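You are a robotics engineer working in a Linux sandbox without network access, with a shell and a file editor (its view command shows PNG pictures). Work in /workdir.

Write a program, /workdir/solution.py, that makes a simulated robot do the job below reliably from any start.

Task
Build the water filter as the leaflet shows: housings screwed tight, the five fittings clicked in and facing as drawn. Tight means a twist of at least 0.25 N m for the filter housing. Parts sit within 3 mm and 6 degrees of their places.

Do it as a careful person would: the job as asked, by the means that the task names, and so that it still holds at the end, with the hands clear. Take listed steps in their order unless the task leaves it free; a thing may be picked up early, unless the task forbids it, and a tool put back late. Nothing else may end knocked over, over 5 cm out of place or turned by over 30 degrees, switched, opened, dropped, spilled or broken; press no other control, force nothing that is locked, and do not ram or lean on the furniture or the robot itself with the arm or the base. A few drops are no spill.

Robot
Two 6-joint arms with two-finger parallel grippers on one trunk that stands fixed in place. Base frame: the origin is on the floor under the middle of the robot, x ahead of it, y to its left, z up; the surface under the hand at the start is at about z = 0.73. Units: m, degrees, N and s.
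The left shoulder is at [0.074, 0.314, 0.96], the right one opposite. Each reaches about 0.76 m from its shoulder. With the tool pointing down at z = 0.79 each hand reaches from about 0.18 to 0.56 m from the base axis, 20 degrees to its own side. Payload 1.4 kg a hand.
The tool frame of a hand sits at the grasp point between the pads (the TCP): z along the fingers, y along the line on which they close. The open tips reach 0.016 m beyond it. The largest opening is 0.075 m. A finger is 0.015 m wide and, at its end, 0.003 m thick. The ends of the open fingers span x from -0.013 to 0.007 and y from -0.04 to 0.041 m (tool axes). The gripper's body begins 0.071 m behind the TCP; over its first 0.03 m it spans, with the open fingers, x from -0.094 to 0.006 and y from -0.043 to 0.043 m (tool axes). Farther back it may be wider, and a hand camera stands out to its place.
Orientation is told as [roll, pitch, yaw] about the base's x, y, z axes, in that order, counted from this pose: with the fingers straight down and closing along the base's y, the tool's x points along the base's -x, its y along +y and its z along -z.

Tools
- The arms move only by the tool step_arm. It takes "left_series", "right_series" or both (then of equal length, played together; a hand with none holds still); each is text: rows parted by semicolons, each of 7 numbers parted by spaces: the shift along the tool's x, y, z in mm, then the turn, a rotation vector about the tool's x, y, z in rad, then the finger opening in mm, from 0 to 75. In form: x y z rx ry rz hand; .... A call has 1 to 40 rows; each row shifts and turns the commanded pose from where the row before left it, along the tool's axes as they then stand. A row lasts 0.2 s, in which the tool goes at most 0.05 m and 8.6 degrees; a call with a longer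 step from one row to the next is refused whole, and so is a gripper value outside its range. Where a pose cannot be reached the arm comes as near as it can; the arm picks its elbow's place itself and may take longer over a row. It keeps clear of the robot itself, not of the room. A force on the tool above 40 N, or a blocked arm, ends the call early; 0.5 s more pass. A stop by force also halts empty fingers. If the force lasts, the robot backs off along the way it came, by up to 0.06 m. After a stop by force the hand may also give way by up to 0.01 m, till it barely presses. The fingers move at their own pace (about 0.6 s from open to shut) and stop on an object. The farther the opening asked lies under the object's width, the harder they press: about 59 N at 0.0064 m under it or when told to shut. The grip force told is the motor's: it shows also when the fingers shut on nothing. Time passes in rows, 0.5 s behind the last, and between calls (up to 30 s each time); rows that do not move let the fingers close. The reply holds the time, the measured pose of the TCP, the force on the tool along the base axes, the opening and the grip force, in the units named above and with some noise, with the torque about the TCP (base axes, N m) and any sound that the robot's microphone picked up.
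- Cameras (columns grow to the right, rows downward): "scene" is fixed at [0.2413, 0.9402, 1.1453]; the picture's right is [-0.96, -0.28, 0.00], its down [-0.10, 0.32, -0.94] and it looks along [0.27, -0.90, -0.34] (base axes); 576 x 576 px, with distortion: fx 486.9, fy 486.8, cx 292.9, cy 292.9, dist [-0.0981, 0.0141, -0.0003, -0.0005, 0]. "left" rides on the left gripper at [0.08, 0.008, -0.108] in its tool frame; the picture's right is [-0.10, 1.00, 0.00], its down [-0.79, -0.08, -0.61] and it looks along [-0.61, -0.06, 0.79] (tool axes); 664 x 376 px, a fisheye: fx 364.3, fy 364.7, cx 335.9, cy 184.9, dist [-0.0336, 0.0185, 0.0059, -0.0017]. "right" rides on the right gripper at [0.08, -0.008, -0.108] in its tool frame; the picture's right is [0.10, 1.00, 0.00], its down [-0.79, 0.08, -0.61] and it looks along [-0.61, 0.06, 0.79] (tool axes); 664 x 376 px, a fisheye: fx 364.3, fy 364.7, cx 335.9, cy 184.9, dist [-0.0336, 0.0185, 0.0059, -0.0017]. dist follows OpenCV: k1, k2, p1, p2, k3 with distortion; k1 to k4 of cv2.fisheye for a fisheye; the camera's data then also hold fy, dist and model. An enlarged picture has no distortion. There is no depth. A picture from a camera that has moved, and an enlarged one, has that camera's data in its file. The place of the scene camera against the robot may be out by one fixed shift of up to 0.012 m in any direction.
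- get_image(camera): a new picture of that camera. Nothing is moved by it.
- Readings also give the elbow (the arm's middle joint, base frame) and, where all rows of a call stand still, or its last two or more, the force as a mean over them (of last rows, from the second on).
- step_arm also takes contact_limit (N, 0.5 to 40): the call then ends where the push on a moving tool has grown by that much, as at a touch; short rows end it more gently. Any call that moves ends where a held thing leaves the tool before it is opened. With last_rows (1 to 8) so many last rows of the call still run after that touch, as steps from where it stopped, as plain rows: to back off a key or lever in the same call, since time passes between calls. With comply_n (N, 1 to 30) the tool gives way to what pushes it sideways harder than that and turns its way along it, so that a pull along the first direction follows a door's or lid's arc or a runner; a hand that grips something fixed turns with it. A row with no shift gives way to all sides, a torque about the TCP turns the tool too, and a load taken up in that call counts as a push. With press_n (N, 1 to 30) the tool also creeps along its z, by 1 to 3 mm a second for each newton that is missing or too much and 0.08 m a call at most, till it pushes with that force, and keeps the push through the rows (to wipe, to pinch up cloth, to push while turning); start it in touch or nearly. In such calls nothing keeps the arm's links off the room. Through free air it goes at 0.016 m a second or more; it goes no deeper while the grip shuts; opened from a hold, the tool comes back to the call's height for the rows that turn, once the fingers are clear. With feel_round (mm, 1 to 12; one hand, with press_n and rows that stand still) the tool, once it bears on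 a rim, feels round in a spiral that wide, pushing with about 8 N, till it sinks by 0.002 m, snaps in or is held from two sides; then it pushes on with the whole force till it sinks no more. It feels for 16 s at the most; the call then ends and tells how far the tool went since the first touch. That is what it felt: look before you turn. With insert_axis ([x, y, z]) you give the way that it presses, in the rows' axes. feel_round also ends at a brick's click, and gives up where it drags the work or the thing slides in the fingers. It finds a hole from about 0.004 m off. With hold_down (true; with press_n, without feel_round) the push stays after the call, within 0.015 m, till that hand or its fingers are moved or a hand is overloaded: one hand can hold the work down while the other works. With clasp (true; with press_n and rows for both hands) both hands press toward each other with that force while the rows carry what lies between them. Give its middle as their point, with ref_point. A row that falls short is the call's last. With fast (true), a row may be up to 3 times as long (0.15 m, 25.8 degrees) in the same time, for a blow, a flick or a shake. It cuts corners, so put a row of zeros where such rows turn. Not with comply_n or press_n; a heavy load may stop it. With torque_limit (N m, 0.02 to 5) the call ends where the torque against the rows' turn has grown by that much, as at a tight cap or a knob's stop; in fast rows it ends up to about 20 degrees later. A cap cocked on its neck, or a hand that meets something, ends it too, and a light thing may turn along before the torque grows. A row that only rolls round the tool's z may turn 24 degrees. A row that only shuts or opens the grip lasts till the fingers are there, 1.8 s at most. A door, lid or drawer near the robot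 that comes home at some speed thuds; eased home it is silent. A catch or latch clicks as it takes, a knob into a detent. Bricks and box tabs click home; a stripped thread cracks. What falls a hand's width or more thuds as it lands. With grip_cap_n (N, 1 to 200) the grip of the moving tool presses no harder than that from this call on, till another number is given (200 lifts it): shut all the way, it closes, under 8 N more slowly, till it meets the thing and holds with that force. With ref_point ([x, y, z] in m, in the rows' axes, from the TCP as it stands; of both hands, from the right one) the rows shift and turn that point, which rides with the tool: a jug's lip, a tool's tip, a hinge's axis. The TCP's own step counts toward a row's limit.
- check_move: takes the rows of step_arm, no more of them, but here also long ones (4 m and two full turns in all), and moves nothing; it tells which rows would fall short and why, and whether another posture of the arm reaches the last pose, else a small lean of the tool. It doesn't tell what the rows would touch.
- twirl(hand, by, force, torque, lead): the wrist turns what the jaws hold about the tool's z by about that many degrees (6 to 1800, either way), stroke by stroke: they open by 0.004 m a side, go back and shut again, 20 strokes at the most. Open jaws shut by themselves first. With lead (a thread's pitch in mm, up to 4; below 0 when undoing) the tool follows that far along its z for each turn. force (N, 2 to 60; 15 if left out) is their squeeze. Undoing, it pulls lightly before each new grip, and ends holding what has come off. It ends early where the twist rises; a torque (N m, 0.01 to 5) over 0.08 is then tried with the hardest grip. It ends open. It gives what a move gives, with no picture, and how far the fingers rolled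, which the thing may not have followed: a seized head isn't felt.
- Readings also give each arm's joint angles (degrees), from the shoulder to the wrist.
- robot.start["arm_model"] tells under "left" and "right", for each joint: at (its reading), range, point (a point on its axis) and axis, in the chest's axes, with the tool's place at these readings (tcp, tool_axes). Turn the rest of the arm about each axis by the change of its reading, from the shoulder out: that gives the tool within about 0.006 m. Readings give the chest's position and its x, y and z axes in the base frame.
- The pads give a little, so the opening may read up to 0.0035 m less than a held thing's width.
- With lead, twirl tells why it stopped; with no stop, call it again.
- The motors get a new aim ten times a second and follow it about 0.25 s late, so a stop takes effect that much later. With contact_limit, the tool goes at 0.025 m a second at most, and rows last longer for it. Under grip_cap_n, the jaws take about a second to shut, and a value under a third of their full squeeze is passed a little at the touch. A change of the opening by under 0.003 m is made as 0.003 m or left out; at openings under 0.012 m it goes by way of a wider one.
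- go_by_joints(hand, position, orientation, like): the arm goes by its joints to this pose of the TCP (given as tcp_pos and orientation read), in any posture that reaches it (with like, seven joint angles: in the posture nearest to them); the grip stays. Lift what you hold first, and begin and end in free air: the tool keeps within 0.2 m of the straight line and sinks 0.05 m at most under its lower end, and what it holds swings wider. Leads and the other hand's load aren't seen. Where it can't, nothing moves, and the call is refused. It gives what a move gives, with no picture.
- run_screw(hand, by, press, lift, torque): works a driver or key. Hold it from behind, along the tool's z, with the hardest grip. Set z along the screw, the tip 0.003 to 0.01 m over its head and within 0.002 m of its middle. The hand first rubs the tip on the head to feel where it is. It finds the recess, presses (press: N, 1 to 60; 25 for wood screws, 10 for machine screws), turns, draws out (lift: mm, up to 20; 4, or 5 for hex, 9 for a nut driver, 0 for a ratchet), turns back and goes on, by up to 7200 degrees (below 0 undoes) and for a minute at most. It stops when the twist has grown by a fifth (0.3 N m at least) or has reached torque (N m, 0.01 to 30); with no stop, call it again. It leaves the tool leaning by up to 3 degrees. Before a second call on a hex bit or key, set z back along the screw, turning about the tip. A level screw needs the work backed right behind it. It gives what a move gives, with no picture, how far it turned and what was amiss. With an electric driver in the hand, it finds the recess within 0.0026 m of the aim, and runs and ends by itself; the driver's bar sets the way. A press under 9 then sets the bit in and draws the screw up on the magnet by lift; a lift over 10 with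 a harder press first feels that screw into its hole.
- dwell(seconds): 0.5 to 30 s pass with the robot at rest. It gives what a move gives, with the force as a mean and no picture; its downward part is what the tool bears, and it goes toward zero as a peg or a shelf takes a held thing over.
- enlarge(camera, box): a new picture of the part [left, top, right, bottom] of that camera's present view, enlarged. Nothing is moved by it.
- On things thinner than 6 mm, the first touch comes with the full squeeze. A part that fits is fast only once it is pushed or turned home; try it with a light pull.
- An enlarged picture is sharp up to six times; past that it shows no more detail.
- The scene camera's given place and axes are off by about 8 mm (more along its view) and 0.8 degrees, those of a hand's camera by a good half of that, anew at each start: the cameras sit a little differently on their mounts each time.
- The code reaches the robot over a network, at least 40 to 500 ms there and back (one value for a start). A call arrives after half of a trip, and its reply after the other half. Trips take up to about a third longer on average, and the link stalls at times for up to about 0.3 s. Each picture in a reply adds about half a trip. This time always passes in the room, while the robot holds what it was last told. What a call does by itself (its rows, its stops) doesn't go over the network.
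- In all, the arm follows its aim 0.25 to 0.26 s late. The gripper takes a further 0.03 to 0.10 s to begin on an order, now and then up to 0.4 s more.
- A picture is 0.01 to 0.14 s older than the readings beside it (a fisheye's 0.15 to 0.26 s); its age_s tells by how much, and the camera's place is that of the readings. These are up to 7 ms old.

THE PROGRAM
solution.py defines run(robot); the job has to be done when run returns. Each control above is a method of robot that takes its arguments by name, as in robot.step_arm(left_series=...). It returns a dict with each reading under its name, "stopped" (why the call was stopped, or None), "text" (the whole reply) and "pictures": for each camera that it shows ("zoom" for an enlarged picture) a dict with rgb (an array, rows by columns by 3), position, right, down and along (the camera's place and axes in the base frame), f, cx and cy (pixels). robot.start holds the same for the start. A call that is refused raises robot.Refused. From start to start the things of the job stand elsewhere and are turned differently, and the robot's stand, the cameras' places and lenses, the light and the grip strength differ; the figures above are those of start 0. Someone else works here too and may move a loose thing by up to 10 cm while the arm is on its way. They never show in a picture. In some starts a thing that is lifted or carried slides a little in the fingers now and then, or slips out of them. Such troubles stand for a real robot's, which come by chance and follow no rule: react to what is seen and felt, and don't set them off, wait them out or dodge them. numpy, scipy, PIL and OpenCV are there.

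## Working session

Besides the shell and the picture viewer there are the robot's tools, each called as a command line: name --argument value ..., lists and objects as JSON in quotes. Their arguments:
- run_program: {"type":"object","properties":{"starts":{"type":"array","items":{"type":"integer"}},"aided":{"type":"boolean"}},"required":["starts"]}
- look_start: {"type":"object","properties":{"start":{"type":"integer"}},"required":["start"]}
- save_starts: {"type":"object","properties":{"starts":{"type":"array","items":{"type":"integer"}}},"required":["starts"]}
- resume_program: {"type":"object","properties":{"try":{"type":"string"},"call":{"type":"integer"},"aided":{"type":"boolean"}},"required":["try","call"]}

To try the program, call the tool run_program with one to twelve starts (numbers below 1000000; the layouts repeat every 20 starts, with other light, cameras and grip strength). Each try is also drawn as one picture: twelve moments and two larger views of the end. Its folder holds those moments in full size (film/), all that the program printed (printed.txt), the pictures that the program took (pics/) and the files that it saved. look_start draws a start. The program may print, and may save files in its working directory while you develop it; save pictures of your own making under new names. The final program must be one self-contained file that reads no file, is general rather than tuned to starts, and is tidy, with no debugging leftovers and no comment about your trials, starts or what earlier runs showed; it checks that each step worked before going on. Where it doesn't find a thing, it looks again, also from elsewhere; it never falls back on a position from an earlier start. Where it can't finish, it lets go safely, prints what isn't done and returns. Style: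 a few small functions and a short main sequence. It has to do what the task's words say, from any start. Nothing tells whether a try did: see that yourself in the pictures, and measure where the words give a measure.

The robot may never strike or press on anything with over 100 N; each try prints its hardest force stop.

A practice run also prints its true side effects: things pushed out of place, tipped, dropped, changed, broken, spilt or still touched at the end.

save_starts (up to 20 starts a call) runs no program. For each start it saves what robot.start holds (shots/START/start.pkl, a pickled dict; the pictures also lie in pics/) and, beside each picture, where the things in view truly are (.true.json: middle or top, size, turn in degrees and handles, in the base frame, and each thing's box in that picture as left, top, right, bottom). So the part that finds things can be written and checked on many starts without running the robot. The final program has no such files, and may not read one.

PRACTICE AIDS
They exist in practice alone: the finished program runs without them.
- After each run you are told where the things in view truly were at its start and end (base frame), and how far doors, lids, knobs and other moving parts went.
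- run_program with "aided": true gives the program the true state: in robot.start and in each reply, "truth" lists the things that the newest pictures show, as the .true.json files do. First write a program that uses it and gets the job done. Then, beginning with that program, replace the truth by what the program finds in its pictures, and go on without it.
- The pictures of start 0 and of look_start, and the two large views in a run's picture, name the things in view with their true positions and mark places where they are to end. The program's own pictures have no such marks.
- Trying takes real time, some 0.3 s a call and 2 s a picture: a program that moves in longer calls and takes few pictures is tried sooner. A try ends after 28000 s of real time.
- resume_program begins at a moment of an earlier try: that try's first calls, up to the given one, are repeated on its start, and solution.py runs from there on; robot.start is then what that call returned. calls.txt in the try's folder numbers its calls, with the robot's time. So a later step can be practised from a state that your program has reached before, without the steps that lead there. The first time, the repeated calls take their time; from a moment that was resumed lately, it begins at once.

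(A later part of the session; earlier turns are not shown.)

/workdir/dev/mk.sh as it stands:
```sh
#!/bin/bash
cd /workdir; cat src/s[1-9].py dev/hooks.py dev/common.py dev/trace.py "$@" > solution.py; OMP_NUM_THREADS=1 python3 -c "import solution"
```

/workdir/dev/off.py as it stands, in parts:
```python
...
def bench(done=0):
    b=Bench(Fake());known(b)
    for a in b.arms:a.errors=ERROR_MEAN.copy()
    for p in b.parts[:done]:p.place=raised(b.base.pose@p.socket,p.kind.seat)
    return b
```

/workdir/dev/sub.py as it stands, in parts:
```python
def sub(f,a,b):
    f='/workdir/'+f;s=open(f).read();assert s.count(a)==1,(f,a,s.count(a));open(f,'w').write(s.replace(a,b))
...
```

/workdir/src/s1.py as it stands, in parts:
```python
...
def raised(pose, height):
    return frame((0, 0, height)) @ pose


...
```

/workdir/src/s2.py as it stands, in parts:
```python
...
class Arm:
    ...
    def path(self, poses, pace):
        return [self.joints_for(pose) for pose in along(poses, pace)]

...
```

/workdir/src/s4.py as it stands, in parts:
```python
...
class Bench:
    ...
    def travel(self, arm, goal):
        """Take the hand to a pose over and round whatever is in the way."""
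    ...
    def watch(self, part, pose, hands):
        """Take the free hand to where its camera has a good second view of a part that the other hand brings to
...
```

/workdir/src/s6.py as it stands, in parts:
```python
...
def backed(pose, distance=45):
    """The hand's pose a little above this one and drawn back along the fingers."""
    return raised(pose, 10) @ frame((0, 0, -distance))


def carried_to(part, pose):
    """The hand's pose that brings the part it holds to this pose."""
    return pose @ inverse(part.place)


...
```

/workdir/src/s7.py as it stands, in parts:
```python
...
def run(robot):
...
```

```bash
cd /workdir; cat src/s4.py src/s5.py
```

```text
# ---------------------------------------------------------------- the bench


NARROW, WIDE = (10, 8, 6, 4, 3, 2), (24, 20, 16, 12, 9, 6, 4, 3, 2)


class Bench:
    """What is known of the base, the parts and the two hands."""

    def __init__(self, robot):
        self.left, self.right = self.arms = Arm(robot, "left"), Arm(robot, "right")
        self.base, self.parts = Part("base", BASE, place=np.eye(4)), []
        self.base.spread = FIXED

    def blockers(self, but, viewer):
        """All that may hide a part from an arm's camera."""
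        things = [(part.shape, part.pose, 1) for part in [self.base, *self.parts] if part is not but]
        things += [(gripper(round(arm.width)), arm.pose, 2) for arm in self.arms]
        return things + [(CAMERA_BODY, self.other(viewer).pose, 2)]

    def snapshot(self):
        return [(thing, vars(thing).copy()) for thing in (*self.arms, self.base, *self.parts)]

    @staticmethod
    def restore(snapshot):
        for thing, values in snapshot:
            vars(thing).update(values)

    def observe(self, arms, parts=()):
        """Take a picture with each arm, and fit the arms' errors and the parts' places to them all at once.
        Each part, the base too, is left with the share of its edges that were met."""
        pictures, parts = [arm.picture() for arm in arms], [self.base, *parts]
        before, tries = self.snapshot(), []
        for suspect in ("nothing", "slide", "arms"):
            self.restore(before)
            if suspect == "slide" and not any([self.find_slide(arms, pictures, part) for part in parts if part.hand]):
                continue
            for arm in arms * (suspect == "arms"):
                arm.doubt = arm.doubt + np.diag(np.r_[np.zeros(18), np.full(6, 0.3 ** 2)])
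            met = self.match(arms, pictures, parts, WIDE if suspect == "arms" else NARROW)
            shares = [part.share for part in parts]
            tries.append((share_of(met) + sum(shares[1:2]) - 0.1 * len(tries), self.snapshot()))
            if all(hit > 0.65 * count for hit, count in met if count > 15):
                break
        self.restore(max(tries, key=lambda entry: entry[0])[1])
        shares = [part.share for part in parts]
        if max(shares) < 0.45:
            self.restore(before)
        for part, share in zip(parts, shares):
            part.share = share
        for arm, picture in zip(arms, pictures):
            picture.pose, picture.blockers = arm.pose @ arm.mount, [(gripper(round(arm.width)), arm.pose, 2)]
        return pictures

    def find_slide(self, arms, pictures, part):
        """Put a held part at the height between the pads that suits the pictures best; tell if that is a new one."""
        poses, scores = [raised(part.pose, -drop) for drop in range(0, 46, 3)], 0
        for arm, picture in zip(arms, pictures):
            picture.pose, blockers = arm.pose @ arm.mount, self.blockers(part, arm)
            rims = [part.edges_in(picture, blockers, pose) for pose in poses]
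            rims = [edges[np.abs(edges[:, 5]) < 0.5] for edges in rims]
            scores += np.array([edge_scores(picture, edges, (inverse(picture.pose) @ pose)[None], 3)[0]
                                * min(len(edges), 30) ** 0.5 if len(edges) else 0 for edges, pose in zip(rims, poses)])
        part.place = inverse(part.hand.pose) @ poses[scores.argmax()]
        return scores.argmax() > 0

    def match(self, arms, pictures, parts, reaches, start=None):
        errors, places = [arm.errors for arm in arms], [part.place for part in parts]
        cuts = np.cumsum([24] * len(arms) + [6] * len(parts))
        doubt = block_diag(*[arm.doubt for arm in arms], *[np.diag(part.spread) ** 2 for part in parts])

        def apply(x):
            steps = np.split(x, cuts)
            for arm, error, step in zip(arms, errors, steps):
                arm.errors = error + step
            for part, place, step in zip(parts, places, steps[len(arms):]):
                part.place = place
                part.place = part.moved(step)
            for arm, picture in zip(arms, pictures):
                picture.pose = arm.pose @ arm.mount
            poses = [part.pose for part in parts]
            return [inverse(picture.pose) @ pose for picture in pictures for pose in poses]
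        x = np.zeros(len(doubt)) if start is None else start
        for stage in (reaches, (3, 2, 2)):
            apply(x)
            sights = [(picture, part.edges_in(picture, self.blockers(part, arm)))
                      for arm, picture in zip(arms, pictures) for part in parts]
            x, rest, met = fit(sights, apply, doubt, x, stage)
        apply(x)
        for arm, cut in zip(arms, cuts):
            arm.doubt = rest[cut - 24:cut, cut - 24:cut]
        for k, part in enumerate(parts):
            part.share = share_of(met[k::len(parts)])
        return met

    def other(self, arm):
        return self.right if arm is self.left else self.left

    def load(self, arm):
        return [part for part in self.parts if part.hand is arm]

    def beneath(self, part):
        """The other parts that have been put on this part's socket."""
        return [other for other in self.parts
                if other is not part and np.linalg.norm(other.pose[:2, 3] - part.socket[:2, 3]) < 10]

    def cloud(self, but=(), hands=()):
        """Points on all that is in the way, with hands at these poses."""
        points = [carry(part.pose, part.shape.skin) for part in [self.base, *self.parts] if part not in but]
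        return np.vstack(points + [carry(pose, HAND_SKIN) for pose in hands])

    def surroundings(self, but, places):
        """The cloud for working at these places, without what the part there stands on."""
        cloud = self.cloud(but)
        for place in places:
            offset = cloud - place[:3, 3]
            cloud = cloud[(offset[:, 2] > 1) | (np.linalg.norm(offset, axis=1) > 60)]
        return cloud

    def room(self, pose, cloud, width, load=()):
        """How near a hand at this pose, and the parts it holds, come to the points of the cloud or the board."""
        points = carry(inverse(pose), cloud)
        points = points[np.all(np.abs(points - (0, 0, -60)) < (140, 140, 180), axis=1)]
        solids = [(gripper(round(width)), np.eye(4)), (CAMERA_BODY, np.eye(4))]
        solids += [(part.shape, part.place) for part in load]
        gaps = [shape.distances(carry(inverse(at), points)).min(initial=99) for shape, at in solids]
        lows = [carry(pose, CAMERA_CORNERS)] + [carry(pose @ part.place, part.shape.edges[:, :3]) for part in load]
        return min(*gaps, np.vstack(lows)[:, 2].min() - BOARD)

    def comfort(self, arm, poses, cloud, width):
        """A mark for working at these poses: up to 0 where the joints and the hand have room to spare."""
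        joints = [arm.joints_for(pose) for pose in poses]
        spare = min(map(leeway, joints))
        if spare < 2:
            return -np.inf
        room = min(self.room(pose, cloud, width) for pose in poses)
        twist = max(abs(angles[4] - 90) + abs(angles[5]) for angles in joints)
        return -(max(0, 40 - spare) / 8) ** 2 - (max(0, 16 - room) / 3) ** 2 - (twist / 50) ** 2 - (joints[0][0] / 25) ** 2

    def travel(self, arm, goal):
        """Take the hand to a pose over and round whatever is in the way."""
        if arm.adrift:
            arm.reset_aim()
        start, load, width = arm.pose, self.load(arm), max(arm.width, arm.opening)
        cloud = self.cloud(load, [self.other(arm).pose])
        least = min(20, *(self.room(pose, cloud, width, load) - 2 for pose in (start, goal)))
        low = min(start[2, 3], goal[2, 3])
        for rise, back in sorted(itertools.product(range(0, 241, 20), range(0, 201, 40)), key=sum):
            ends = [frame((-back, 0, max(0, low + rise - pose[2, 3]))) @ pose for pose in (start, goal)]
            route = [start, *ends, goal]
            if all(leeway(joints) > 0 for joints in arm.path(route, 40)) and all(
                    self.room(pose, cloud, width, load) > least for pose in along(route, 12)):
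                return arm.move(*route[1:])
        raise Trouble(f"no free way for the {arm.name} hand")

    def watch(self, part, pose, hands):
        """Take the free hand to where its camera has a good second view of a part that the other hand brings to
        a pose, clear of all the poses that this hand is to take, of which the first is the one to be watched."""
        arm, target = self.other(part.hand), carry(pose, (0, 0, 10))
        cloud, picture, views = self.cloud([], hands), Picture(arm.lens, None), []
        first = target - carry(hands[0] @ part.hand.mount, (0, 0, 0))
        things = [(thing.shape, thing.pose, 1) for thing in self.parts if not thing.hand]
        things += [(gripper(round(part.hand.width)), hands[0], 2), (CAMERA_BODY, hands[0], 2)]
        for lean, heading, distance in itertools.product((0, 20, 40), range(-100, 101, 20), (210, 260, 310)):
            view = hand_pose((0, 0, 0), lean, heading)
            view = frame(target - carry(view @ arm.mount, (0, 0, distance))) @ view
            if leeway(arm.joints_for(view)) > 15 and self.room(view, cloud, OPEN) > 35:
                picture.pose, blockers = view @ arm.mount, things + [(gripper(OPEN), view, 2)]
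                seen = len(picture.visible(part.shape, pose, blockers))
                base = len(picture.visible(BASE.shape, self.base.pose, blockers + [(part.shape, pose, 1)]))
                across = np.linalg.norm(np.cross(first, picture.pose[:3, 2]))
                views.append((seen * base ** 0.5 * across ** 2 / distance, view))
        if not views:
            return []
        arm.opening = OPEN
        self.travel(arm, max(views, key=lambda entry: entry[0])[1])
        return [arm]

    def park(self, arm):
        rest = arm.own(hand_pose((300, 440 * arm.side, 980), 10, 10 * arm.side))
        if np.linalg.norm(between(rest, arm.pose)[:3]) > 50:
            self.travel(arm, rest)


# ---------------------------------------------------------------- finding things

# Where a hand looks from: ahead of the robot, out to its own side of the base, height, lean and heading.
VIEWS = [(370, 70, 950, 0, -15), (330, 200, 950, 15, -35), (350, 290, 950, 0, -20), (410, 330, 950, 0, 0),
         (330, 360, 950, -8, 5)]
MORE_VIEWS = [(420, 150, 960, 10, 10), (300, 260, 950, -10, -10), (320, 420, 950, 10, -30), (320, 100, 950, -10, 0)]
TILE = grid((35, 5), (35, 5), (0, 1))


def painted(picture, points, paint):
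    colours, shown = picture.colours(points)
    red, green, blue = np.log(colours + 8).T
    tinted = np.hypot(red - green - paint[0], blue - green - paint[1]) < paint[2]
    return shown & tinted & (paint[3] <= colours.max(1)) & (colours.max(1) < paint[4])


def likely_places(pictures, kind, extent, others=(), blur=2):
    """Upright poses within this extent of the base, the one that suits the pictures' colours and edges best first."""
    found = []
    for middle in grid(*[(size, 75) for size in extent], (0, 1)) + (-30, 0, kind.stands):
        places = middle + TILE
        for other in others:
            places = places[other.shape.distances(carry(inverse(other.pose), places + (0, 0, 5))) > 6]
        near = [picture for picture in pictures if np.linalg.norm(picture.pose[:2, 3] - middle[:2]) < 420]
        for turn in kind.turns if len(places) else ():
            centre = frame(middle, (0, 0, turn))
            poses, scores = np.tile(centre, (len(places), 1, 1)), np.zeros(len(places))
            poses[:, :3, 3] = places
            for picture in near:
                right = painted(picture, places + centre[:3, :3] @ kind.spot, kind.paint)
                edges = picture.visible(kind.shape, centre) if right.any() else np.zeros((0, 6))
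                edges = edges if kind is BASE else edges[edges[:, 2] > -0.1]
                if len(edges) > 12:
                    seen = inverse(picture.pose) @ poses[right]
                    scores[right] += edge_scores(picture, edges[::1 + len(edges) // 70], seen, blur)
            found.append((scores.max(), poses[scores.argmax()]))
    return [pose for score, pose in sorted(found, key=lambda entry: -entry[0]) if score > 0]


def find_base(bench, arm):
    """Look for the base with an arm whose errors are not known yet."""
    picture, before, tries = arm.picture(), bench.snapshot(), [(0.68, bench.snapshot())]
    for pose in likely_places([picture], BASE, (80, 230), blur=4)[:4]:
        bench.restore(before)
        arm.errors, arm.placed = np.r_[between(CHEST, inverse(pose) @ arm.own(CHEST)), arm.errors[6:]], True
        for reaches in (WIDE, NARROW):
            arm.doubt = np.diag(ERROR_SPREAD ** 2)
            bench.match([arm], [picture], [bench.base], reaches)
        tries.append((bench.base.share, bench.snapshot()))
    bench.restore(max(tries, key=lambda entry: entry[0])[1])


def look_round(bench, views):
    """Pictures of the board from both hands, each with its true pose."""
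    pictures = []
    for arm in bench.arms:
        bench.park(bench.other(arm))
        for ahead, out, height, lean, heading in views:
            beside = inverse(bench.left.own(np.eye(4)))[1, 3] + out * arm.side
            bench.travel(arm, arm.own(hand_pose((ahead, beside, height), lean, heading * arm.side)))
            if not arm.placed and arm.find_mount() > 0.6:
                find_base(bench, arm)
            if arm.placed:
                pictures += bench.observe([arm])
    return pictures


def measure(bench, part, pictures):
    """Fit a standing part's place to earlier pictures. Returns how well they bear it out."""
    things = [(thing.shape, thing.pose, 1) for thing in (bench.base, *bench.parts)]
    for reaches in ((7, 5, 4), (3, 2, 2)):
        sights = [(picture, part.edges_in(picture, things + picture.blockers)) for picture in pictures]
        step, _, met = fit(sights, lambda x: [inverse(picture.pose) @ part.moved(x) for picture in pictures],
                           np.diag(STANDING) ** 2, reaches=reaches)
        part.place = part.moved(step)
    return share_of(met)


def locate(bench, part, pictures):
    """Add a part to the bench if the pictures show one of its kind that is not known yet."""
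    tries = [(0.62, None)]
    for pose in likely_places(pictures, part.kind, (150, 450), [bench.base, *bench.parts])[:6]:
        part.place, part.spread = pose, STANDING
        tries.append((measure(bench, part, pictures), part.place))
    part.share, part.place = max(tries, key=lambda entry: entry[0])
    if part.place is not None:
        bench.parts.append(part)


def search(bench, wanted):
    """Find the base and these parts, looking again from elsewhere for any that are missed."""
    bench.parts, pictures = [part for part in bench.parts if part not in wanted], []
    for views in (VIEWS, MORE_VIEWS):
        pictures += look_round(bench, views)
        for part in wanted:
            if part not in bench.parts:
                locate(bench, part, pictures)
        missing = ["base"] * (not all(arm.placed for arm in bench.arms))
        missing += [part.name for part in wanted if part not in bench.parts]
        if not missing:
            return
    raise Trouble("not found: " + ", ".join(missing))
```

```bash
cd /workdir; cat src/s6.py src/s7.py
```

```text
# ---------------------------------------------------------------- taking and leaving


class Missing(Trouble):
    """A part is not where it was thought to be."""


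def turned_by(pose, angle):
    return pose @ frame(turn=(0, 0, angle))


def yaw_of(pose):
    return np.degrees(np.arctan2(-pose[0, 1], pose[1, 1]))


def upright(pose):
    return frame(pose[:3, 3], (0, 0, yaw_of(pose)))


def backed(pose, distance=45):
    """The hand's pose a little above this one and drawn back along the fingers."""
    return raised(pose, 10) @ frame((0, 0, -distance))


def carried_to(part, pose):
    """The hand's pose that brings the part it holds to this pose."""
    return pose @ inverse(part.place)


def height_over(part, pose):
    return part.pose[2, 3] - pose[2, 3]


@dataclass
class Hold:
    """A way to take a part, and how far round from its socket's axes the part is then set down."""
    arm: Arm
    grasp: np.ndarray
    spin: float
    mark: float


def choose_hold(bench, part, goal, rise, spin_cost=0):
    """The most comfortable way to take a part and to bring it down onto the goal from a height."""
    kind, start, holds = part.kind, upright(part.pose), [Hold(None, None, 0, -np.inf)]
    cloud, width = bench.surroundings([part, *bench.beneath(part)], [start, goal]), min(OPEN, kind.width + 16)
    for arm, grip, lean in itertools.product(bench.arms, kind.grips, kind.leans):
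        def grasp(heading):
            return frame(turn=(0, 0, heading)) @ hand_pose(grip, lean)

        def marks(headings, poses_for):
            return {heading: bench.comfort(arm, poses_for(grasp(heading)), cloud, width) for heading in headings}
        takes = marks(kind.headings, lambda hand: [start @ hand, backed(start @ hand)])
        if max(takes.values()) > -np.inf:
            sets = marks(HEADINGS if spin_cost < np.inf else kind.headings,
                         lambda hand: [raised(goal, z) @ hand for z in sorted({0, rise / 2, rise})])
            for first, last in itertools.product(takes, sets):
                mark = takes[first] + sets[last] - (spin_cost if last != first else 0)
                holds.append(Hold(arm, grasp(first), last - first, mark))
    return max(holds, key=lambda hold: hold.mark)


def check_grip(part):
    """Make sure that the fingers are still shut on the part."""
    if abs(part.hand.width - part.kind.width) > 2.5 + 0.08 * part.kind.width:
        part.pass_to(None, STANDING)
        raise Missing(f"the {part.name} is not in the fingers")


def seize(bench, part, hold):
    """Shut the hand on a part."""
    arm, kind = hold.arm, part.kind
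    if arm is None:
        raise Trouble(f"the {part.name} is out of reach")
    bench.park(bench.other(arm))
    arm.opening = min(OPEN, kind.width + (13 if kind is RING else 20))
    bench.travel(arm, backed(upright(part.pose) @ hold.grasp))
    bench.observe([arm], [part])
    if part.share < 0.45:
        raise Missing(f"the {part.name} is not where it was")
    arm.settle(upright(part.pose) @ hold.grasp, (2, 2, 1 if kind is RING else 2), 10)
    arm.grip(0, kind.squeeze)
    arm.drive([], 3)
    part.pass_to(arm, (2, 0.7, 2, 3, 3, 3) if kind is RING else HELD)
    if kind is not RING:
        part.place[1, 3] = inverse(hold.grasp)[1, 3]
    check_grip(part)


def take(bench, part, hold):
    """Lift a part, and measure how it lies in the fingers."""
    seize(bench, part, hold)
    arm, part.home, gripped = hold.arm, upright(part.pose), part.place
    arm.move(raised(arm.pose, 20), pace=4)
    arm.move(raised(arm.pose, 20), pace=8)
    check_grip(part)
    bench.observe([arm], [part])
    if np.linalg.norm(between(gripped, part.place)[:3]) > 10:
        raise Trouble(f"the {part.name} has slid in the fingers")


def leave(bench, part, pose, spread=SEATED):
    """Let go of a part that rests at about this pose, draw the hand back and look at it."""
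    arm = part.hand
    arm.ease()
    part.hand, part.place, part.spread = None, pose, spread
    arm.grip(min(OPEN, part.kind.width + 14))
    arm.move(raised(arm.pose, 10), backed(arm.pose), pace=8)
    bench.observe([arm], [part])


def spiral(radius=3, turns=3, count=34):
    share = np.linspace(0, 1, count)
    angle = 2 * np.pi * turns * share
    return radius * np.sqrt(share)[:, None] * np.c_[np.cos(angle), np.sin(angle), 0 * angle]


def enter(bench, part, mouth, arms, marks=(), depth=3):
    """Bring a held part down into its socket, which it meets at the pose mouth, by sliding it round on the rim."""
    arm = part.hand
    for _ in range(8):
        arm.lower(carried_to(part, raised(mouth, 8)), 10)
        check_grip(part)
        bench.observe(arms, [part, *marks])
        arm.settle(carried_to(part, raised(mouth, 2.5)), (1.3, 1.3, 2), 8)
        for offsets in (spiral()[:8], spiral()[7:20], spiral()[19:]):
            arm.rub(carried_to(part, raised(mouth, -2)), mouth[:3, 3], offsets, 2.5)
            if height_over(part, mouth) < -depth:
                return arm.ease()
        arm.ease()
        arm.move(raised(arm.pose, 10), pace=4)
    raise Trouble(f"the {part.name} does not go in")


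def bring(bench, part, goal, marks=(), watched=True, over=22, depth=3):
    """Carry a held part to a height over the mouth of its socket and start it into it. Returns the arms that see it."""
    arm, mouth = part.hand, raised(goal, part.kind.mouth - part.kind.seat)
    hands = [carried_to(part, raised(mouth, z)) for z in (8, over / 2, over)] + [carried_to(part, goal)]
    arms = [arm] + (bench.watch(part, raised(mouth, 8), hands + [backed(hands[-1])]) if watched else [])
    bench.travel(arm, carried_to(part, raised(mouth, over)))
    check_grip(part)
    bench.observe(arms, [part, *marks])
    if over > 40:
        arm.settle(carried_to(part, raised(mouth, over - 20)), (1.5, 1.5, 3), 16)
        arm.move(carried_to(part, raised(mouth, 26)), pace=5)
        bench.observe(arms, [part, *marks])
    enter(bench, part, mouth, arms, marks, depth)
    return arms


def sink(part, goal):
    """Let a part down in its socket as far as it goes."""
    arm = part.hand
    arm.move(carried_to(part, raised(goal, -3)), pace=3, free=False)
    for force in (4, 8):
        if height_over(part, goal) > 2.5:
            check_grip(part)
            arm.push(carried_to(part, goal), goal[:3, 3], (0, 0, -force))


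def check_seated(part, allowed=2.5):
    if part.share < 0.45 or abs(height_over(part, part.goal)) > allowed:
        raise Trouble(f"the {part.name} is not seated")


def put_back(bench, part):
    """Stand a held part where it was taken from."""
    arm = part.hand
    arm.ease()
    arm.move(raised(arm.pose, 20), pace=5)
    bench.travel(arm, carried_to(part, raised(part.home, 25)))
    bench.observe([arm], [part])
    arm.settle(carried_to(part, raised(part.home, 16)), (1.3, 1.3, 2), 8)
    sink(part, part.home)
    leave(bench, part, part.home, STANDING)


# ---------------------------------------------------------------- the steps of the leaflet


def fit_ring(bench, part):
    """The ring is barely wider than its collar: hook its free side over the rim, pull it tight and let it fall."""
    hold = choose_hold(bench, part, raised(part.goal, RING.mouth), 25)
    take(bench, part, hold)
    arm, heading = hold.arm, yaw_of(hold.grasp)
    collar = turned_by(part.socket, heading + hold.spin)

    def hooked(pull, height, tilt):
        ring = collar @ frame((0, pull - 22.85, RING.mouth + height), (tilt, 0, 0)) @ frame((0, 23.7, 0))
        return carried_to(part, turned_by(ring, -heading))
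    bench.travel(arm, hooked(-7, 18, 20))
    for _ in range(6):
        check_grip(part)
        bench.observe([arm], [part])
        arm.settle(hooked(-7, -6, 20), (1, 2.5, 1.5), 22)
        arm.move(hooked(9, -6, 20), pace=3, free=False)
        fingertip = carry(inverse(part.place), (3.8, 0, 18.2))[2]
        arm.move(hooked(9, -5.5 - fingertip, 7), pace=3, free=False)
        bench.observe([arm], [part])
        aside, ahead = (inverse(collar) @ part.pose)[:2, 3]
        if abs(aside) < 1.8 and 0.2 < ahead < 4:
            leave(bench, part, part.goal, (0.7, 0.7, 1, 3, 3, 1))
            return check_seated(part)
        arm.move(hooked(-3, 8, 12), hooked(-7, 18, 20), pace=6)
    raise Trouble(f"the {part.name} does not go over its collar")


def fit_on_peg(bench, part):
    """Stand a cartridge on its spigot, or a cap on its cartridge."""
    marks, goal = [other for other in bench.beneath(part) if other.kind is not RING], part.goal
    for cartridge in marks:
        goal = frame((*carry(cartridge.pose, (0, 0, 100))[:2], part.kind.seat))
    hold = choose_hold(bench, part, goal, 40)
    take(bench, part, hold)
    goal = turned_by(goal, hold.spin)
    bring(bench, part, goal, marks, watched=False)
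    sink(part, goal)
    leave(bench, part, goal)
    check_seated(part)


def landmarks(bench, part):
    """The cartridges and housings on the other collars: they stay in view where the base is hidden."""
    tallest = {}
    for other in sorted(bench.parts, key=lambda other: other.shape.skin[:, 2].max()):
        if other is not part and other.spread == SEATED and other.kind.stands == BOARD:
            tallest[round(other.pose[1, 3] / 85)] = other
    return [other for other in tallest.values() if other not in bench.beneath(part) or part.kind is BRACE]


def fit_housing(bench, part):
    """Lower a housing over its cartridge onto the start of its thread."""
    hold = choose_hold(bench, part, raised(part.goal, 5), 120)
    take(bench, part, hold)
    goal = turned_by(part.goal, hold.spin)
    bring(bench, part, goal, landmarks(bench, part), over=116, depth=1.3)
    hold.arm.push(carried_to(part, raised(goal, 6)), goal[:3, 3], (0, 0, -5))
    leave(bench, part, raised(goal, 7))
    if part.share < 0.45 or height_over(part, goal) > 9:
        raise Trouble(f"the {part.name} is not on its thread")


def choose_stroke(bench, part):
    """The arm, the lean and the headings with which a housing can be turned farthest in one stroke."""
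    cloud, strokes = bench.cloud([part, *bench.beneath(part)]), []
    for arm, lean in itertools.product(bench.arms, (46, 52, 58)):
        def free(heading):
            pose = screwing_pose(part, lean, heading)
            return leeway(arm.joints_for(pose)) > 17 and bench.room(pose, cloud, 68) > 9
        runs = [list(run) for fits, run in itertools.groupby(range(90, -91, -5), free) if fits]
        strokes += [(arm, lean, run[:21]) for run in runs]
    if not strokes:
        raise Trouble(f"the {part.name} is out of reach")
    return max(strokes, key=lambda stroke: len(stroke[2]))


def screwing_pose(part, lean, heading):
    return turned_by(part.socket, heading) @ hand_pose((-3, 0, 111), lean)


def tighten(bench, part):
    """Screw a housing down, stroke by stroke, till the twist has risen by well over 0.25 N m.
    The squeeze is kept so low that the pads slip before the thread comes to harm."""
    arm, lean, headings = choose_stroke(bench, part)
    first, last, heading = headings[0], headings[-1], headings[len(headings) // 2]

    def swing(start, end, down=0):
        steps = np.linspace(start, end, 2 + int(abs(end - start) / 8))[1:]
        arm.move(*[raised(screwing_pose(part, lean, step), -down) for step in steps], pace=45, free=not down)
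        return arm.reply[f"{arm.name}_moment"][2]
    bench.park(bench.other(arm))
    arm.opening = 68
    bench.travel(arm, backed(screwing_pose(part, lean, heading)))
    bench.observe([arm], [part, *landmarks(bench, part)])
    arm.move(screwing_pose(part, lean, heading), pace=8)
    idle, turned, twist, squeeze = [], 0, 0, 21
    while twist < 0.4 and turned < 1700 and squeeze < 50:
        swing(heading, first)
        arm.grip(0, squeeze)
        heading, slips = first, 0
        while heading > last and twist < 0.4 and slips < 6:
            step = min(heading - last, 3 if twist > 0.13 else 20 if turned > 800 else 100)
            reading = swing(heading, heading - step, down=2)
            twist = reading - np.median(idle) if idle else 0
            idle += [reading] * (twist < 0.13)
            heading, turned, slips = heading - step, turned + step, slips + (twist > 0.13)
        squeeze += 7 * (slips == 6)
        arm.ease()
        arm.grip(66)
    arm.move(backed(arm.pose), pace=8)
    part.place = part.goal
    bench.observe([arm], [part, *landmarks(bench, part)])
    if twist < 0.4:
        raise Trouble(f"the {part.name} does not get tight")
    check_seated(part)


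def fit_brace(bench, part):
    """The pegs are at the edge of the arms' reach, so the brace goes on tipped a little toward the robot."""
    goal = part.goal @ frame(turn=(0, -9, 0))
    part.place = turned_by(part.place, 180 * round(-yaw_of(part.place) / 180))
    hold = choose_hold(bench, part, goal, 30, spin_cost=np.inf)
    take(bench, part, hold)
    bring(bench, part, goal, landmarks(bench, part), over=18)
    sink(part, raised(part.goal @ frame(turn=(0, -5, 0)), 2))
    leave(bench, part, part.goal)
    check_seated(part)


def fit_fitting(bench, part):
    """Put a fitting into its port, turn it to face as drawn and push till it clicks.
    Where no one grip does all that, it is left standing in the port and taken afresh."""
    goal, started = part.goal, raised(part.goal, 2.5)
    if np.linalg.norm(between(goal, part.pose)[:3]) > 8:
        hold = choose_hold(bench, part, goal, 35, spin_cost=15)
        take(bench, part, hold)
        bring(bench, part, turned_by(goal, hold.spin))
        hold.arm.push(carried_to(part, turned_by(started, hold.spin)), goal[:3, 3], (0, 0, -4))
        if hold.spin:
            leave(bench, part, turned_by(started, hold.spin))
    if not part.hand:
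        seize(bench, part, choose_hold(bench, part, goal, 0, spin_cost=np.inf))
        part.hand.move(carried_to(part, started), pace=12, free=False)
    arm = part.hand
    for force in (10, 24, 28, 32, 36, 36):
        check_grip(part)
        if "snap" in arm.push(carried_to(part, raised(goal, 2)), goal[:3, 3], (0, 0, -force)):
            leave(bench, part, goal)
            return check_seated(part)
    leave(bench, part, started)
    raise Trouble(f"the {part.name} does not click in")


# ---------------------------------------------------------------- the job


def clear_hands(bench):
    """Put down what is held, open the fingers and take both hands away."""
    for arm in bench.arms:
        for part in bench.load(arm):
            with suppress(Trouble):
                put_back(bench, part)
            part.pass_to(None, STANDING)
        with suppress(Trouble):
            arm.ease()
            arm.grip(min(OPEN, arm.width + 14))
            arm.move(raised(arm.pose, 20), pace=5)
    for arm in bench.arms:
        bench.park(arm)


def do(bench, step, part):
    """Do a step, with up to three fresh beginnings."""
    for left in (3, 2, 1, 0):
        try:
            return step(bench, part)
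        except Trouble as trouble:
            if not left:
                raise
            print(f"Trying again: {trouble}.")
            clear_hands(bench)
            if isinstance(trouble, Missing):
                search(bench, [part])


def parts_of_the_kit():
    """All parts by name, those that are easiest to find first."""
    parts = [Part(f"{name} {k + 1}", kind) for name, kind in (("housing", HOUSING), ("cap", CAP)) for k in range(3)]
    parts += [Part(f"{name} cartridge", replace(CARTRIDGE, paint=paint), COLLARS[k])
              for name, paint, k in (("resin", ORANGE, 2), ("carbon", BLACK, 1), ("sediment", CREAM, 0))]
    parts += [Part(f"ring {k + 1}", RING) for k in range(3)] + [Part("brace", BRACE, COLLARS[1])]
    parts += [Part(name, kind, PORTS[k]) for name, kind, k in
              (("drain", DRAIN, 2), ("valve", VALVE, 3), ("gauge", GAUGE, 1), ("tap", TAP, 4), ("elbow", ELBOW, 0))]
    return {part.name: part for part in parts}


def share_out(parts):
    """Give each of the parts that are alike a collar."""
    for kind in (RING, CAP):
        alike = sorted((part for part in parts if part.kind is kind), key=lambda part: part.pose[1, 3])
        for part, collar in zip(alike, COLLARS):
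            part.socket = collar
    outer, middle, inner = sorted((part for part in parts if part.kind is HOUSING), key=lambda part: part.pose[1, 3])
    outer.socket, inner.socket, middle.socket = COLLARS


def steps_of_the_leaflet(parts):
    def in_turn(word):
        return sorted((part for part in parts.values() if word in part.name), key=lambda part: -part.socket[1, 3])
    steps = [(fit_ring, part) for part in in_turn("ring")]
    steps += [(fit_on_peg, part) for part in in_turn("cartridge") + in_turn("cap")]
    steps += [(step, part) for part in in_turn("housing") for step in (fit_housing, tighten)]
    steps += [(fit_brace, parts["brace"])]
    return steps + [(fit_fitting, parts[name]) for name in ("drain", "valve", "gauge", "elbow", "tap")]


def run(robot):
    bench, parts = Bench(robot), parts_of_the_kit()
    steps = [(None, part) for part in parts.values()]
    try:
        search(bench, list(parts.values()))
        share_out(parts.values())
        steps = steps_of_the_leaflet(parts)
        while steps:
            do(bench, *steps[0])
            steps.pop(0)
        print("The filter is built.")
    except (Trouble, robot.Refused) as trouble:
        print(f"Given up: {trouble}. Not fitted: {', '.join(dict.fromkeys(part.name for _, part in steps))}.")
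    with suppress(Trouble, robot.Refused):
        clear_hands(bench)
```

```bash
cd /workdir; cat dev/hooks.py dev/common.py dev/trace.py dev/fake.py dev/o.sh dev/sub.py dev/crop.py
```

```text
# ---- development hooks
import os,pickle,time,base64,zlib,traceback
np.set_printoptions(precision=2,suppress=True,linewidth=220)
LOG=[]
class Spy:
    def __init__(s,robot):s.r=robot;s.start=dict(robot.start,pictures=robot.start.get('pictures') or pickle.load(open('/workdir/shots/7/start.pkl','rb'))['pictures']);s.Refused=robot.Refused;s.n=0;s.last=robot.start;s.truth=robot.start.get('truth')
    def __getattr__(s,k):
        f=getattr(s.r,k)
        def g(**a):
            r=f(**a);s.n+=1;s.last=r
            if r.get('truth'):s.truth=r['truth']
            extra={k2:v for k2,v in r.items() if k2 not in('pictures','truth','text','stopped','clock','taken') and not k2.startswith(('left_','right_','chest','left joints','right joints')) }
            if extra or r.get('stopped'):print('  #',s.n,(r.get('stopped') or '')[:70],extra.get('heard',''),[v[:90] for k,v in r.items() if 'out of reach' in k])
            LOG.append(dict(n=s.n,call=k,args=a,r={k2:v for k2,v in r.items() if k2 not in('pictures','text')}))
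            return r
        return g
def truth(robot,name,near):
    c=[t for t in robot.truth or[] if name in t['name']]
    if not c:return None
    t=min(c,key=lambda t:np.linalg.norm(np.array(t['centre'])*1000-near))
    return 'T%d,%d,%d/%s/%s'%(*(np.array(t['centre'])*1000-O).round(),t.get('yaw'),t.get('tilt'))
def snap(robot,picture,tag,sets=()):
    im=cv2.resize(np.ascontiguousarray(picture.data['rgb']),None,fx=2,fy=2,interpolation=cv2.INTER_CUBIC)
    cols=[(255,0,255),(0,255,255),(255,255,0),(255,0,0),(0,255,0)]
    for i,(e,pose) in enumerate(sets):
        for u in picture.project(carry(inverse(picture.pose)@pose,e[:,:3])):cv2.circle(im,tuple(np.round(((u+.5)*2-.5)*16).astype(int).tolist()),12,cols[i%5],-1,cv2.LINE_AA,4)
    cv2.imwrite('v%04d_%s.jpg'%(robot.n,tag.replace(' ','_')),im[::-1,::-1,::-1],[1,88])

import builtins
_OUT=open('out.txt','w') if not os.path.exists('solution.py') or not os.path.exists('src') else None
def print(*a,**k):
    if _OUT:builtins.print(*a,file=_OUT,flush=True)
    else:builtins.print(*a,**k)
O=np.array([532.5,55,775])
def known(b):
    P=parts_of_the_kit();at={'ring':[(395,y,753) for y in(267,345,423)],'cap':[(495,y,745) for y in(265,345,425)],'housing':[(595,y,745) for y in(-155,-240,-325)]}
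    for n,ps in at.items():
        for k,p in enumerate(ps):P['%s %d'%(n,k+1)].place=frame(p-O)
    for n,p in(('sediment cartridge',(595,345,745)),('carbon cartridge',(595,425,745)),('resin cartridge',(595,265,745)),('brace',(380,55,745)),('gauge',(385,-265,761)),('drain',(385,-140,761)),('valve',(385,-200,761)),('elbow',(385,-330,761)),('tap',(479,-175,761))):P[n].place=frame(p-O)
    b.parts=list(P.values());share_out(b.parts);return P
def save(b,tag):
    r=b.left.robot
    st=dict(arms=[{k:v for k,v in a.__dict__.items() if k not in('robot','lens','reply','picture')} for a in b.arms],parts={p.name:{k:(v.name if isinstance(v,Arm) else v) for k,v in p.__dict__.items() if k not in('kind','shape')} for p in b.parts},n=r.n)
    pickle.dump(st,open('state_%s.pkl'%tag,'wb'))
def load(b,path):
    st=pickle.load(open('/workdir/runs/'+path,'rb'));P=known(b);b.left.robot.n=st['n']
    for a,d in zip(b.arms,st['arms']):a.__dict__.update(d)
    if 'base' in st:
        for a in b.arms:a.errors=a.errors-np.r_[O,np.zeros(21)];a.adrift=False;a.placed=a is b.left
        for n,d in st['parts'].items():
            if n[:3] in('rin','cap','sed','car','res'):
                p=P[n[:-1]+' %d'%(int(n[-1])+1) if n[-1].isdigit() else n+' cartridge'];p.place=frame(-O)@d['place'] if n[:3]!='rin' else p.goal;p.spread=SEATED
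        return P
    for p in b.parts:
        p.__dict__.update(st['parts'][p.name])
        if p.hand:p.hand=getattr(b,p.hand)
    return P
TN={'tap':'spout','rin':'sealing','sed':'sediment','car':'carbon','res':'resin','cap':'cap','hou':'housing','bra':'brace','gau':'gauge','dra':'drain','elb':'elbow','val':'valve'}
def tr(b,part):return truth(b.left.robot,TN[part.name[:3]],part.pose[:3,3]+O)
def f1(v):return '['+' '.join('%.1f'%x for x in v)+']'
def pv(P):return between(np.eye(4),P)
import sys,functools
def _wrap():
    global _obs,choose_hold,choose_stroke,do,locate,find_base,run,_run
    _obs=obs=Bench.observe
    def observe(b,arms,parts=(),**k):
        A=[a.pose for a in arms];Q=[p.place for p in parts];pics=obs(b,arms,parts,**k);tag=sys._getframe(1).f_code.co_name
        print(' %d %s b%.2f'%(arms[0].robot.n,tag,b.base.share),*[f1(between(P,a.pose)[:3]) for P,a in zip(A,arms)],*['%s %.2f d%s at%s %s'%(p.name[:9],p.share,f1(between(q,p.place)[:3]),f1(pv(p.pose)),tr(b,p) or'') for p,q in list(zip(parts,Q))[:1]],*['%.2f'%p.share for p in parts[1:]],'w%.1f'%arms[0].width)
        for a,pic in zip(arms,pics):snap(a.robot,pic,(parts[0].name[:9] if parts else '')+'_'+tag+'_'+a.name[0],[(p.edges_in(pic,b.blockers(p,a)),p.pose) for p in[b.base,*parts]])
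        return pics
    Bench.observe=observe
    mv=Arm.move
    def move(a,*g,**k):
        mv(a,*g,**k);tag=sys._getframe(1).f_code.co_name
        if k.get('free')==False:print('    ~',a.robot.n,tag,'%.0f'%yaw_of(g[-1]),f1(between(g[-1],a.pose)[:3]),'M',a.reply[a.name+'_moment'][2],'w%.1f'%a.width)
    Arm.move=move
    rb=Arm.rub
    def rub(a,P,*g):
        rb(a,P,*g);print('    rub',a.robot.n,f1(between(P,a.pose)))
    Arm.rub=rub
    pu=Arm.push
    def push(a,P,pt,F):
        h=pu(a,P,pt,F);print('    push',a.robot.n,F[2],f1(between(P,a.pose)),h);return h
    Arm.push=push
    wa=Bench.watch
    def watch(b,*a):
        r=wa(b,*a);print('  eye',f1(r[0].pose[:3,3]) if r else 'NONE');return r
    Bench.watch=watch
    ch,cs,d,lo,fb=choose_hold,choose_stroke,do,locate,find_base
    def choose_hold(b,part,*a,**k):
        h=ch(b,part,*a,**k)
        if h.arm:print('HOLD',part.name,h.arm.name,'z %.0f lean %.0f head %.0f spin %.0f mark %.1f'%(h.grasp[2,3],np.degrees(np.arccos(-h.grasp[2,2])),yaw_of(h.grasp),h.spin,h.mark))
        return h
    def choose_stroke(b,part):
        r=cs(b,part);print('STROKE',r[0].name,r[1],r[2][0],r[2][-1]);return r
    def do(b,step,part):
        r=b.left.robot;tag='%s_%s'%(step.__name__,part.name.replace(' ',''))
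        b.left.drive([],1);save(b,tag);print('STEP',tag,'call',r.n,'t%.0f cpu%.0f'%(b.left.reply['clock'],time.process_time()))
        return d(b,step,part)
    def locate(b,part,pics):
        lo(b,part,pics);print('  found',part.name,'%.2f'%part.share,f1(pv(part.pose)[[0,1,5]]+(*O[:2],0)) if part.place is not None else 'NO')
    def find_base(b,a):
        fb(b,a);print('  base',a.name,a.placed,'%.2f'%b.base.share,f1(a.errors[:12]))
    _run=run
    def run(robot,f=None):
        robot=Spy(robot)
        try:(f or globals().get('trial') or _run)(robot)
        except Exception:print(traceback.format_exc())
        print('END t%.0f cpu%.0f'%(robot.last['clock'],time.process_time()));pickle.dump(LOG,open('log.pkl','wb'))
_wrap()
"""kinematic dry run: no vision, no contact"""
import sys;sys.path.insert(0,'/workdir')
import solution as S
from solution import *
class Robot:
    class Refused(Exception):pass
    def __init__(s):
        s.start=pickle.load(open('/workdir/shots/0/start.pkl','rb'));s.n=0;s.t=0;s.r={k:v for k,v in s.start.items() if k!='pictures'};s.truth=None
    def reply(s):
        s.n+=1;s.t+=.8
        for a in s.b.arms:
            told=CHEST@a.command@DOWNWARD;load=s.b.load(a)
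            s.r[a.name+'_tcp_pos']=told[:3,3]/1000;s.r[a.name+'_orientation']=Rotation.from_matrix(told[:3,:3]).as_euler('xyz',degrees=True)
            s.r[a.name+'_width']=(a.opening or s.w)/1000;s.r[a.name+'_moment']=[0,0,.6 if s.k>22 else .1]
        return dict(s.r,clock=s.t,heard='snap')
    def step_arm(s,**k):
        s.t+=.2*(1+[v for n,v in k.items() if 'series' in n][0].count(';'));s.k+=sys._getframe(4).f_code.co_name in('move','swing');return s.reply()
    def go_by_joints(s,**k):return s.reply()
def make():
    r=Robot();b=r.b=Bench(r);P=known(b);r.k=0;r.w=0
    for a in b.arms:a.errors=np.r_[-O,np.zeros(21)];a.friction=a.friction*0;a.placed=True
    S.FRICTION=S.FRICTION*0
    def observe(b,arms,parts=()):
        r.t+=.5
        for p in[b.base,*parts]:p.share=1
    Bench.observe=observe
    def rub(a,P,pt,o,f):a.move(raised(P,-2))
    Arm.rub=rub;Arm.push=lambda a,P,pt,F:(a.move(P),'snap')[1]
    S.save=lambda *a:None;pr=S.print;S.print=lambda *a:None if a[0].startswith('    ') else pr(*a)
    return r,b,P
if __name__=='__main__':
    r,b,P=make()
    for k,(step,part) in enumerate(steps_of_the_leaflet(P)):
        if k<int(sys.argv[1]):part.place=part.goal;part.spread=SEATED;continue
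        r.w=part.kind.width;r.k=0
        try:
            print(step.__name__,end=' ');t=time.time();step(b,part);print('   ok t%.0f cpu %.0f'%(r.t,time.time()-t))
        except Trouble as e:print('TROUBLE',e);part.hand=None;part.place=part.goal;part.spread=SEATED
#!/bin/bash
d=${1:-$(ls -d /workdir/runs/* | tail -1)}; echo $d
grep -v '^[ ^~]*$' $d/out.txt | cut -c1-${2:-200} | sed 's/-0\.0\b/0/g; s/\b0\.0\b/0/g; s/\.0\//\//g'
def sub(f,a,b):
    f='/workdir/'+f;s=open(f).read();assert s.count(a)==1,(f,a,s.count(a));open(f,'w').write(s.replace(a,b))
def cut(f,a,b,new):
    f='/workdir/'+f;s=open(f).read();i=s.index(a);j=s.index(b,i+1) if b else len(s);open(f,'w').write(s[:i]+new+s[j:])
import sys,cv2,numpy as np
# crop.py cols x0 y0 x1 y1 scale files
c=int(sys.argv[1]);x0,y0,x1,y1=map(int,sys.argv[2:6]);s=float(sys.argv[6]);ims=[]
for f in sys.argv[7:]:
    im=cv2.resize(cv2.imread(f)[y0:y1,x0:x1],None,fx=s,fy=s,interpolation=cv2.INTER_AREA if s<1 else cv2.INTER_CUBIC);cv2.putText(im,f[5:8]+f[f.rindex('/'):][:26],(2,12),0,.4,(255,0,255),1);ims.append(im)
while len(ims)%c:ims.append(0*ims[0])
cv2.imwrite('/tmp/m.png',np.vstack([np.hstack(ims[i:i+c]) for i in range(0,len(ims),c)]))
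```

```bash
cd /workdir; export OMP_NUM_THREADS=1; python3 - <<'E'
import sys;sys.path.insert(0,'dev')
from sub import *
sub('src/s7.py',"""            idle += [reading] * (twist < 0.13)
            heading, turned, slips = heading - step, turned + step, slips + (twist > 0.13)
""","""            if twist < 0.13:
                idle.append(reading)
            else:
                slips += 1
            heading, turned = heading - step, turned + step
""")
sub('src/s7.py',"""        strokes += [(arm, lean, run[:21]) for run in runs]
""","""        strokes += [(arm, lean, run) for run in runs]
""")
sub('src/s7.py',"""    return max(strokes, key=lambda stroke: len(stroke[2]))
""","""    arm, lean, run = max(strokes, key=lambda stroke: len(stroke[2]))
    return arm, lean, run[max(0, len(run) - 21) // 2:][:21]
""")
E
dev/mk.sh; time python3 dev/fake.py 9 2>&1 | cut -c1-200
```

```text
fit_housing HOLD housing 3 right z 94 lean 69 head -0 spin 60 mark -8.6
  eye [-123.7 153.9 68.4]
   ok t61 cpu 3
tighten STROKE left 46 35 -65
   ok t216 cpu 1
fit_housing HOLD housing 1 right z 94 lean 62 head -30 spin 90 mark -8.6
  eye [-123.5 69.0 68.4]
   ok t276 cpu 5
tighten STROKE right 58 80 -10
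   ok t426 cpu 1
fit_housing HOLD housing 2 right z 94 lean 55 head 40 spin 0 mark -3.1
  eye [-90.4 34.0 68.4]
   ok t480 cpu 3
tighten STROKE right 46 80 -10
   ok t629 cpu 1
fit_brace HOLD brace right z 17 lean 45 head 90 spin 0 mark -16.3
  eye [-43.8 154.4 190.8]
   ok t675 cpu 1
fit_fitting HOLD drain left z 19 lean 45 head -50 spin 0 mark -6.4
  eye [-110.9 -134.8 123.9]
   ok t728 cpu 3
fit_fitting HOLD valve right z 24 lean 35 head -0 spin 0 mark -6.2
  eye [-122.3 94.5 67.9]
   ok t779 cpu 2
fit_fitting HOLD gauge left z 24 lean 50 head -60 spin 0 mark -11.2
  eye [-170.2 -58.6 67.2]
TROUBLE no free way for the left hand
fit_fitting HOLD elbow right z 24 lean 45 head -0 spin 60 mark -32.8
TROUBLE no free way for the left hand
fit_fitting HOLD tap right z 46 lean 45 head -0 spin 0 mark -4.2
TROUBLE no free way for the left hand
real	0m29.390s
user	0m29.166s
sys	0m0.084s
```

```bash
cd /workdir; export OMP_NUM_THREADS=1; python3 - <<'E'
import sys;sys.path.insert(0,'dev')
from sub import *
sub('src/s6.py',"""    arms = [arm] + (bench.watch(part, raised(mouth, 8), hands + [backed(hands[-1])]) if watched else [])
    bench.travel(arm, carried_to(part, raised(mouth, over)))
""","""    bench.travel(arm, carried_to(part, raised(mouth, over)))
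    arms = [arm] + (bench.watch(part, raised(mouth, 8), hands + [backed(hands[-1])]) if watched else [])
""")
E
dev/mk.sh; time python3 dev/fake.py 9 2>&1 | cut -c1-200
```

```text
fit_housing HOLD housing 3 right z 94 lean 69 head -0 spin 60 mark -8.6
  eye [-123.7 153.9 68.4]
   ok t61 cpu 3
tighten STROKE left 46 35 -65
   ok t216 cpu 1
fit_housing HOLD housing 1 right z 94 lean 62 head -30 spin 90 mark -8.6
  eye [-123.5 69.0 68.4]
   ok t276 cpu 4
tighten STROKE right 58 80 -10
   ok t426 cpu 1
fit_housing HOLD housing 2 right z 94 lean 55 head 40 spin 0 mark -3.1
  eye [-90.4 34.0 68.4]
   ok t480 cpu 3
tighten STROKE right 46 80 -10
   ok t629 cpu 1
fit_brace HOLD brace right z 17 lean 45 head 90 spin 0 mark -16.3
  eye [-43.8 154.4 190.8]
   ok t675 cpu 1
fit_fitting HOLD drain left z 19 lean 45 head -50 spin 0 mark -6.4
  eye [-170.2 -118.8 67.2]
   ok t727 cpu 3
fit_fitting HOLD valve right z 24 lean 35 head -0 spin 0 mark -6.2
  eye [-122.3 94.4 67.9]
   ok t777 cpu 1
fit_fitting HOLD gauge left z 24 lean 50 head -60 spin 0 mark -11.2
  eye [-170.3 -58.6 67.2]
   ok t832 cpu 2
fit_fitting HOLD elbow right z 24 lean 45 head -0 spin 60 mark -32.8
  eye [-122.3 276.4 67.8]
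HOLD elbow left z 24 lean 45 head -0 spin 0 mark -13.2
   ok t920 cpu 2
fit_fitting HOLD tap right z 46 lean 45 head -0 spin 0 mark -4.2
  eye NONE
   ok t965 cpu 1
real	0m23.065s
user	0m22.975s
sys	0m0.077s
```

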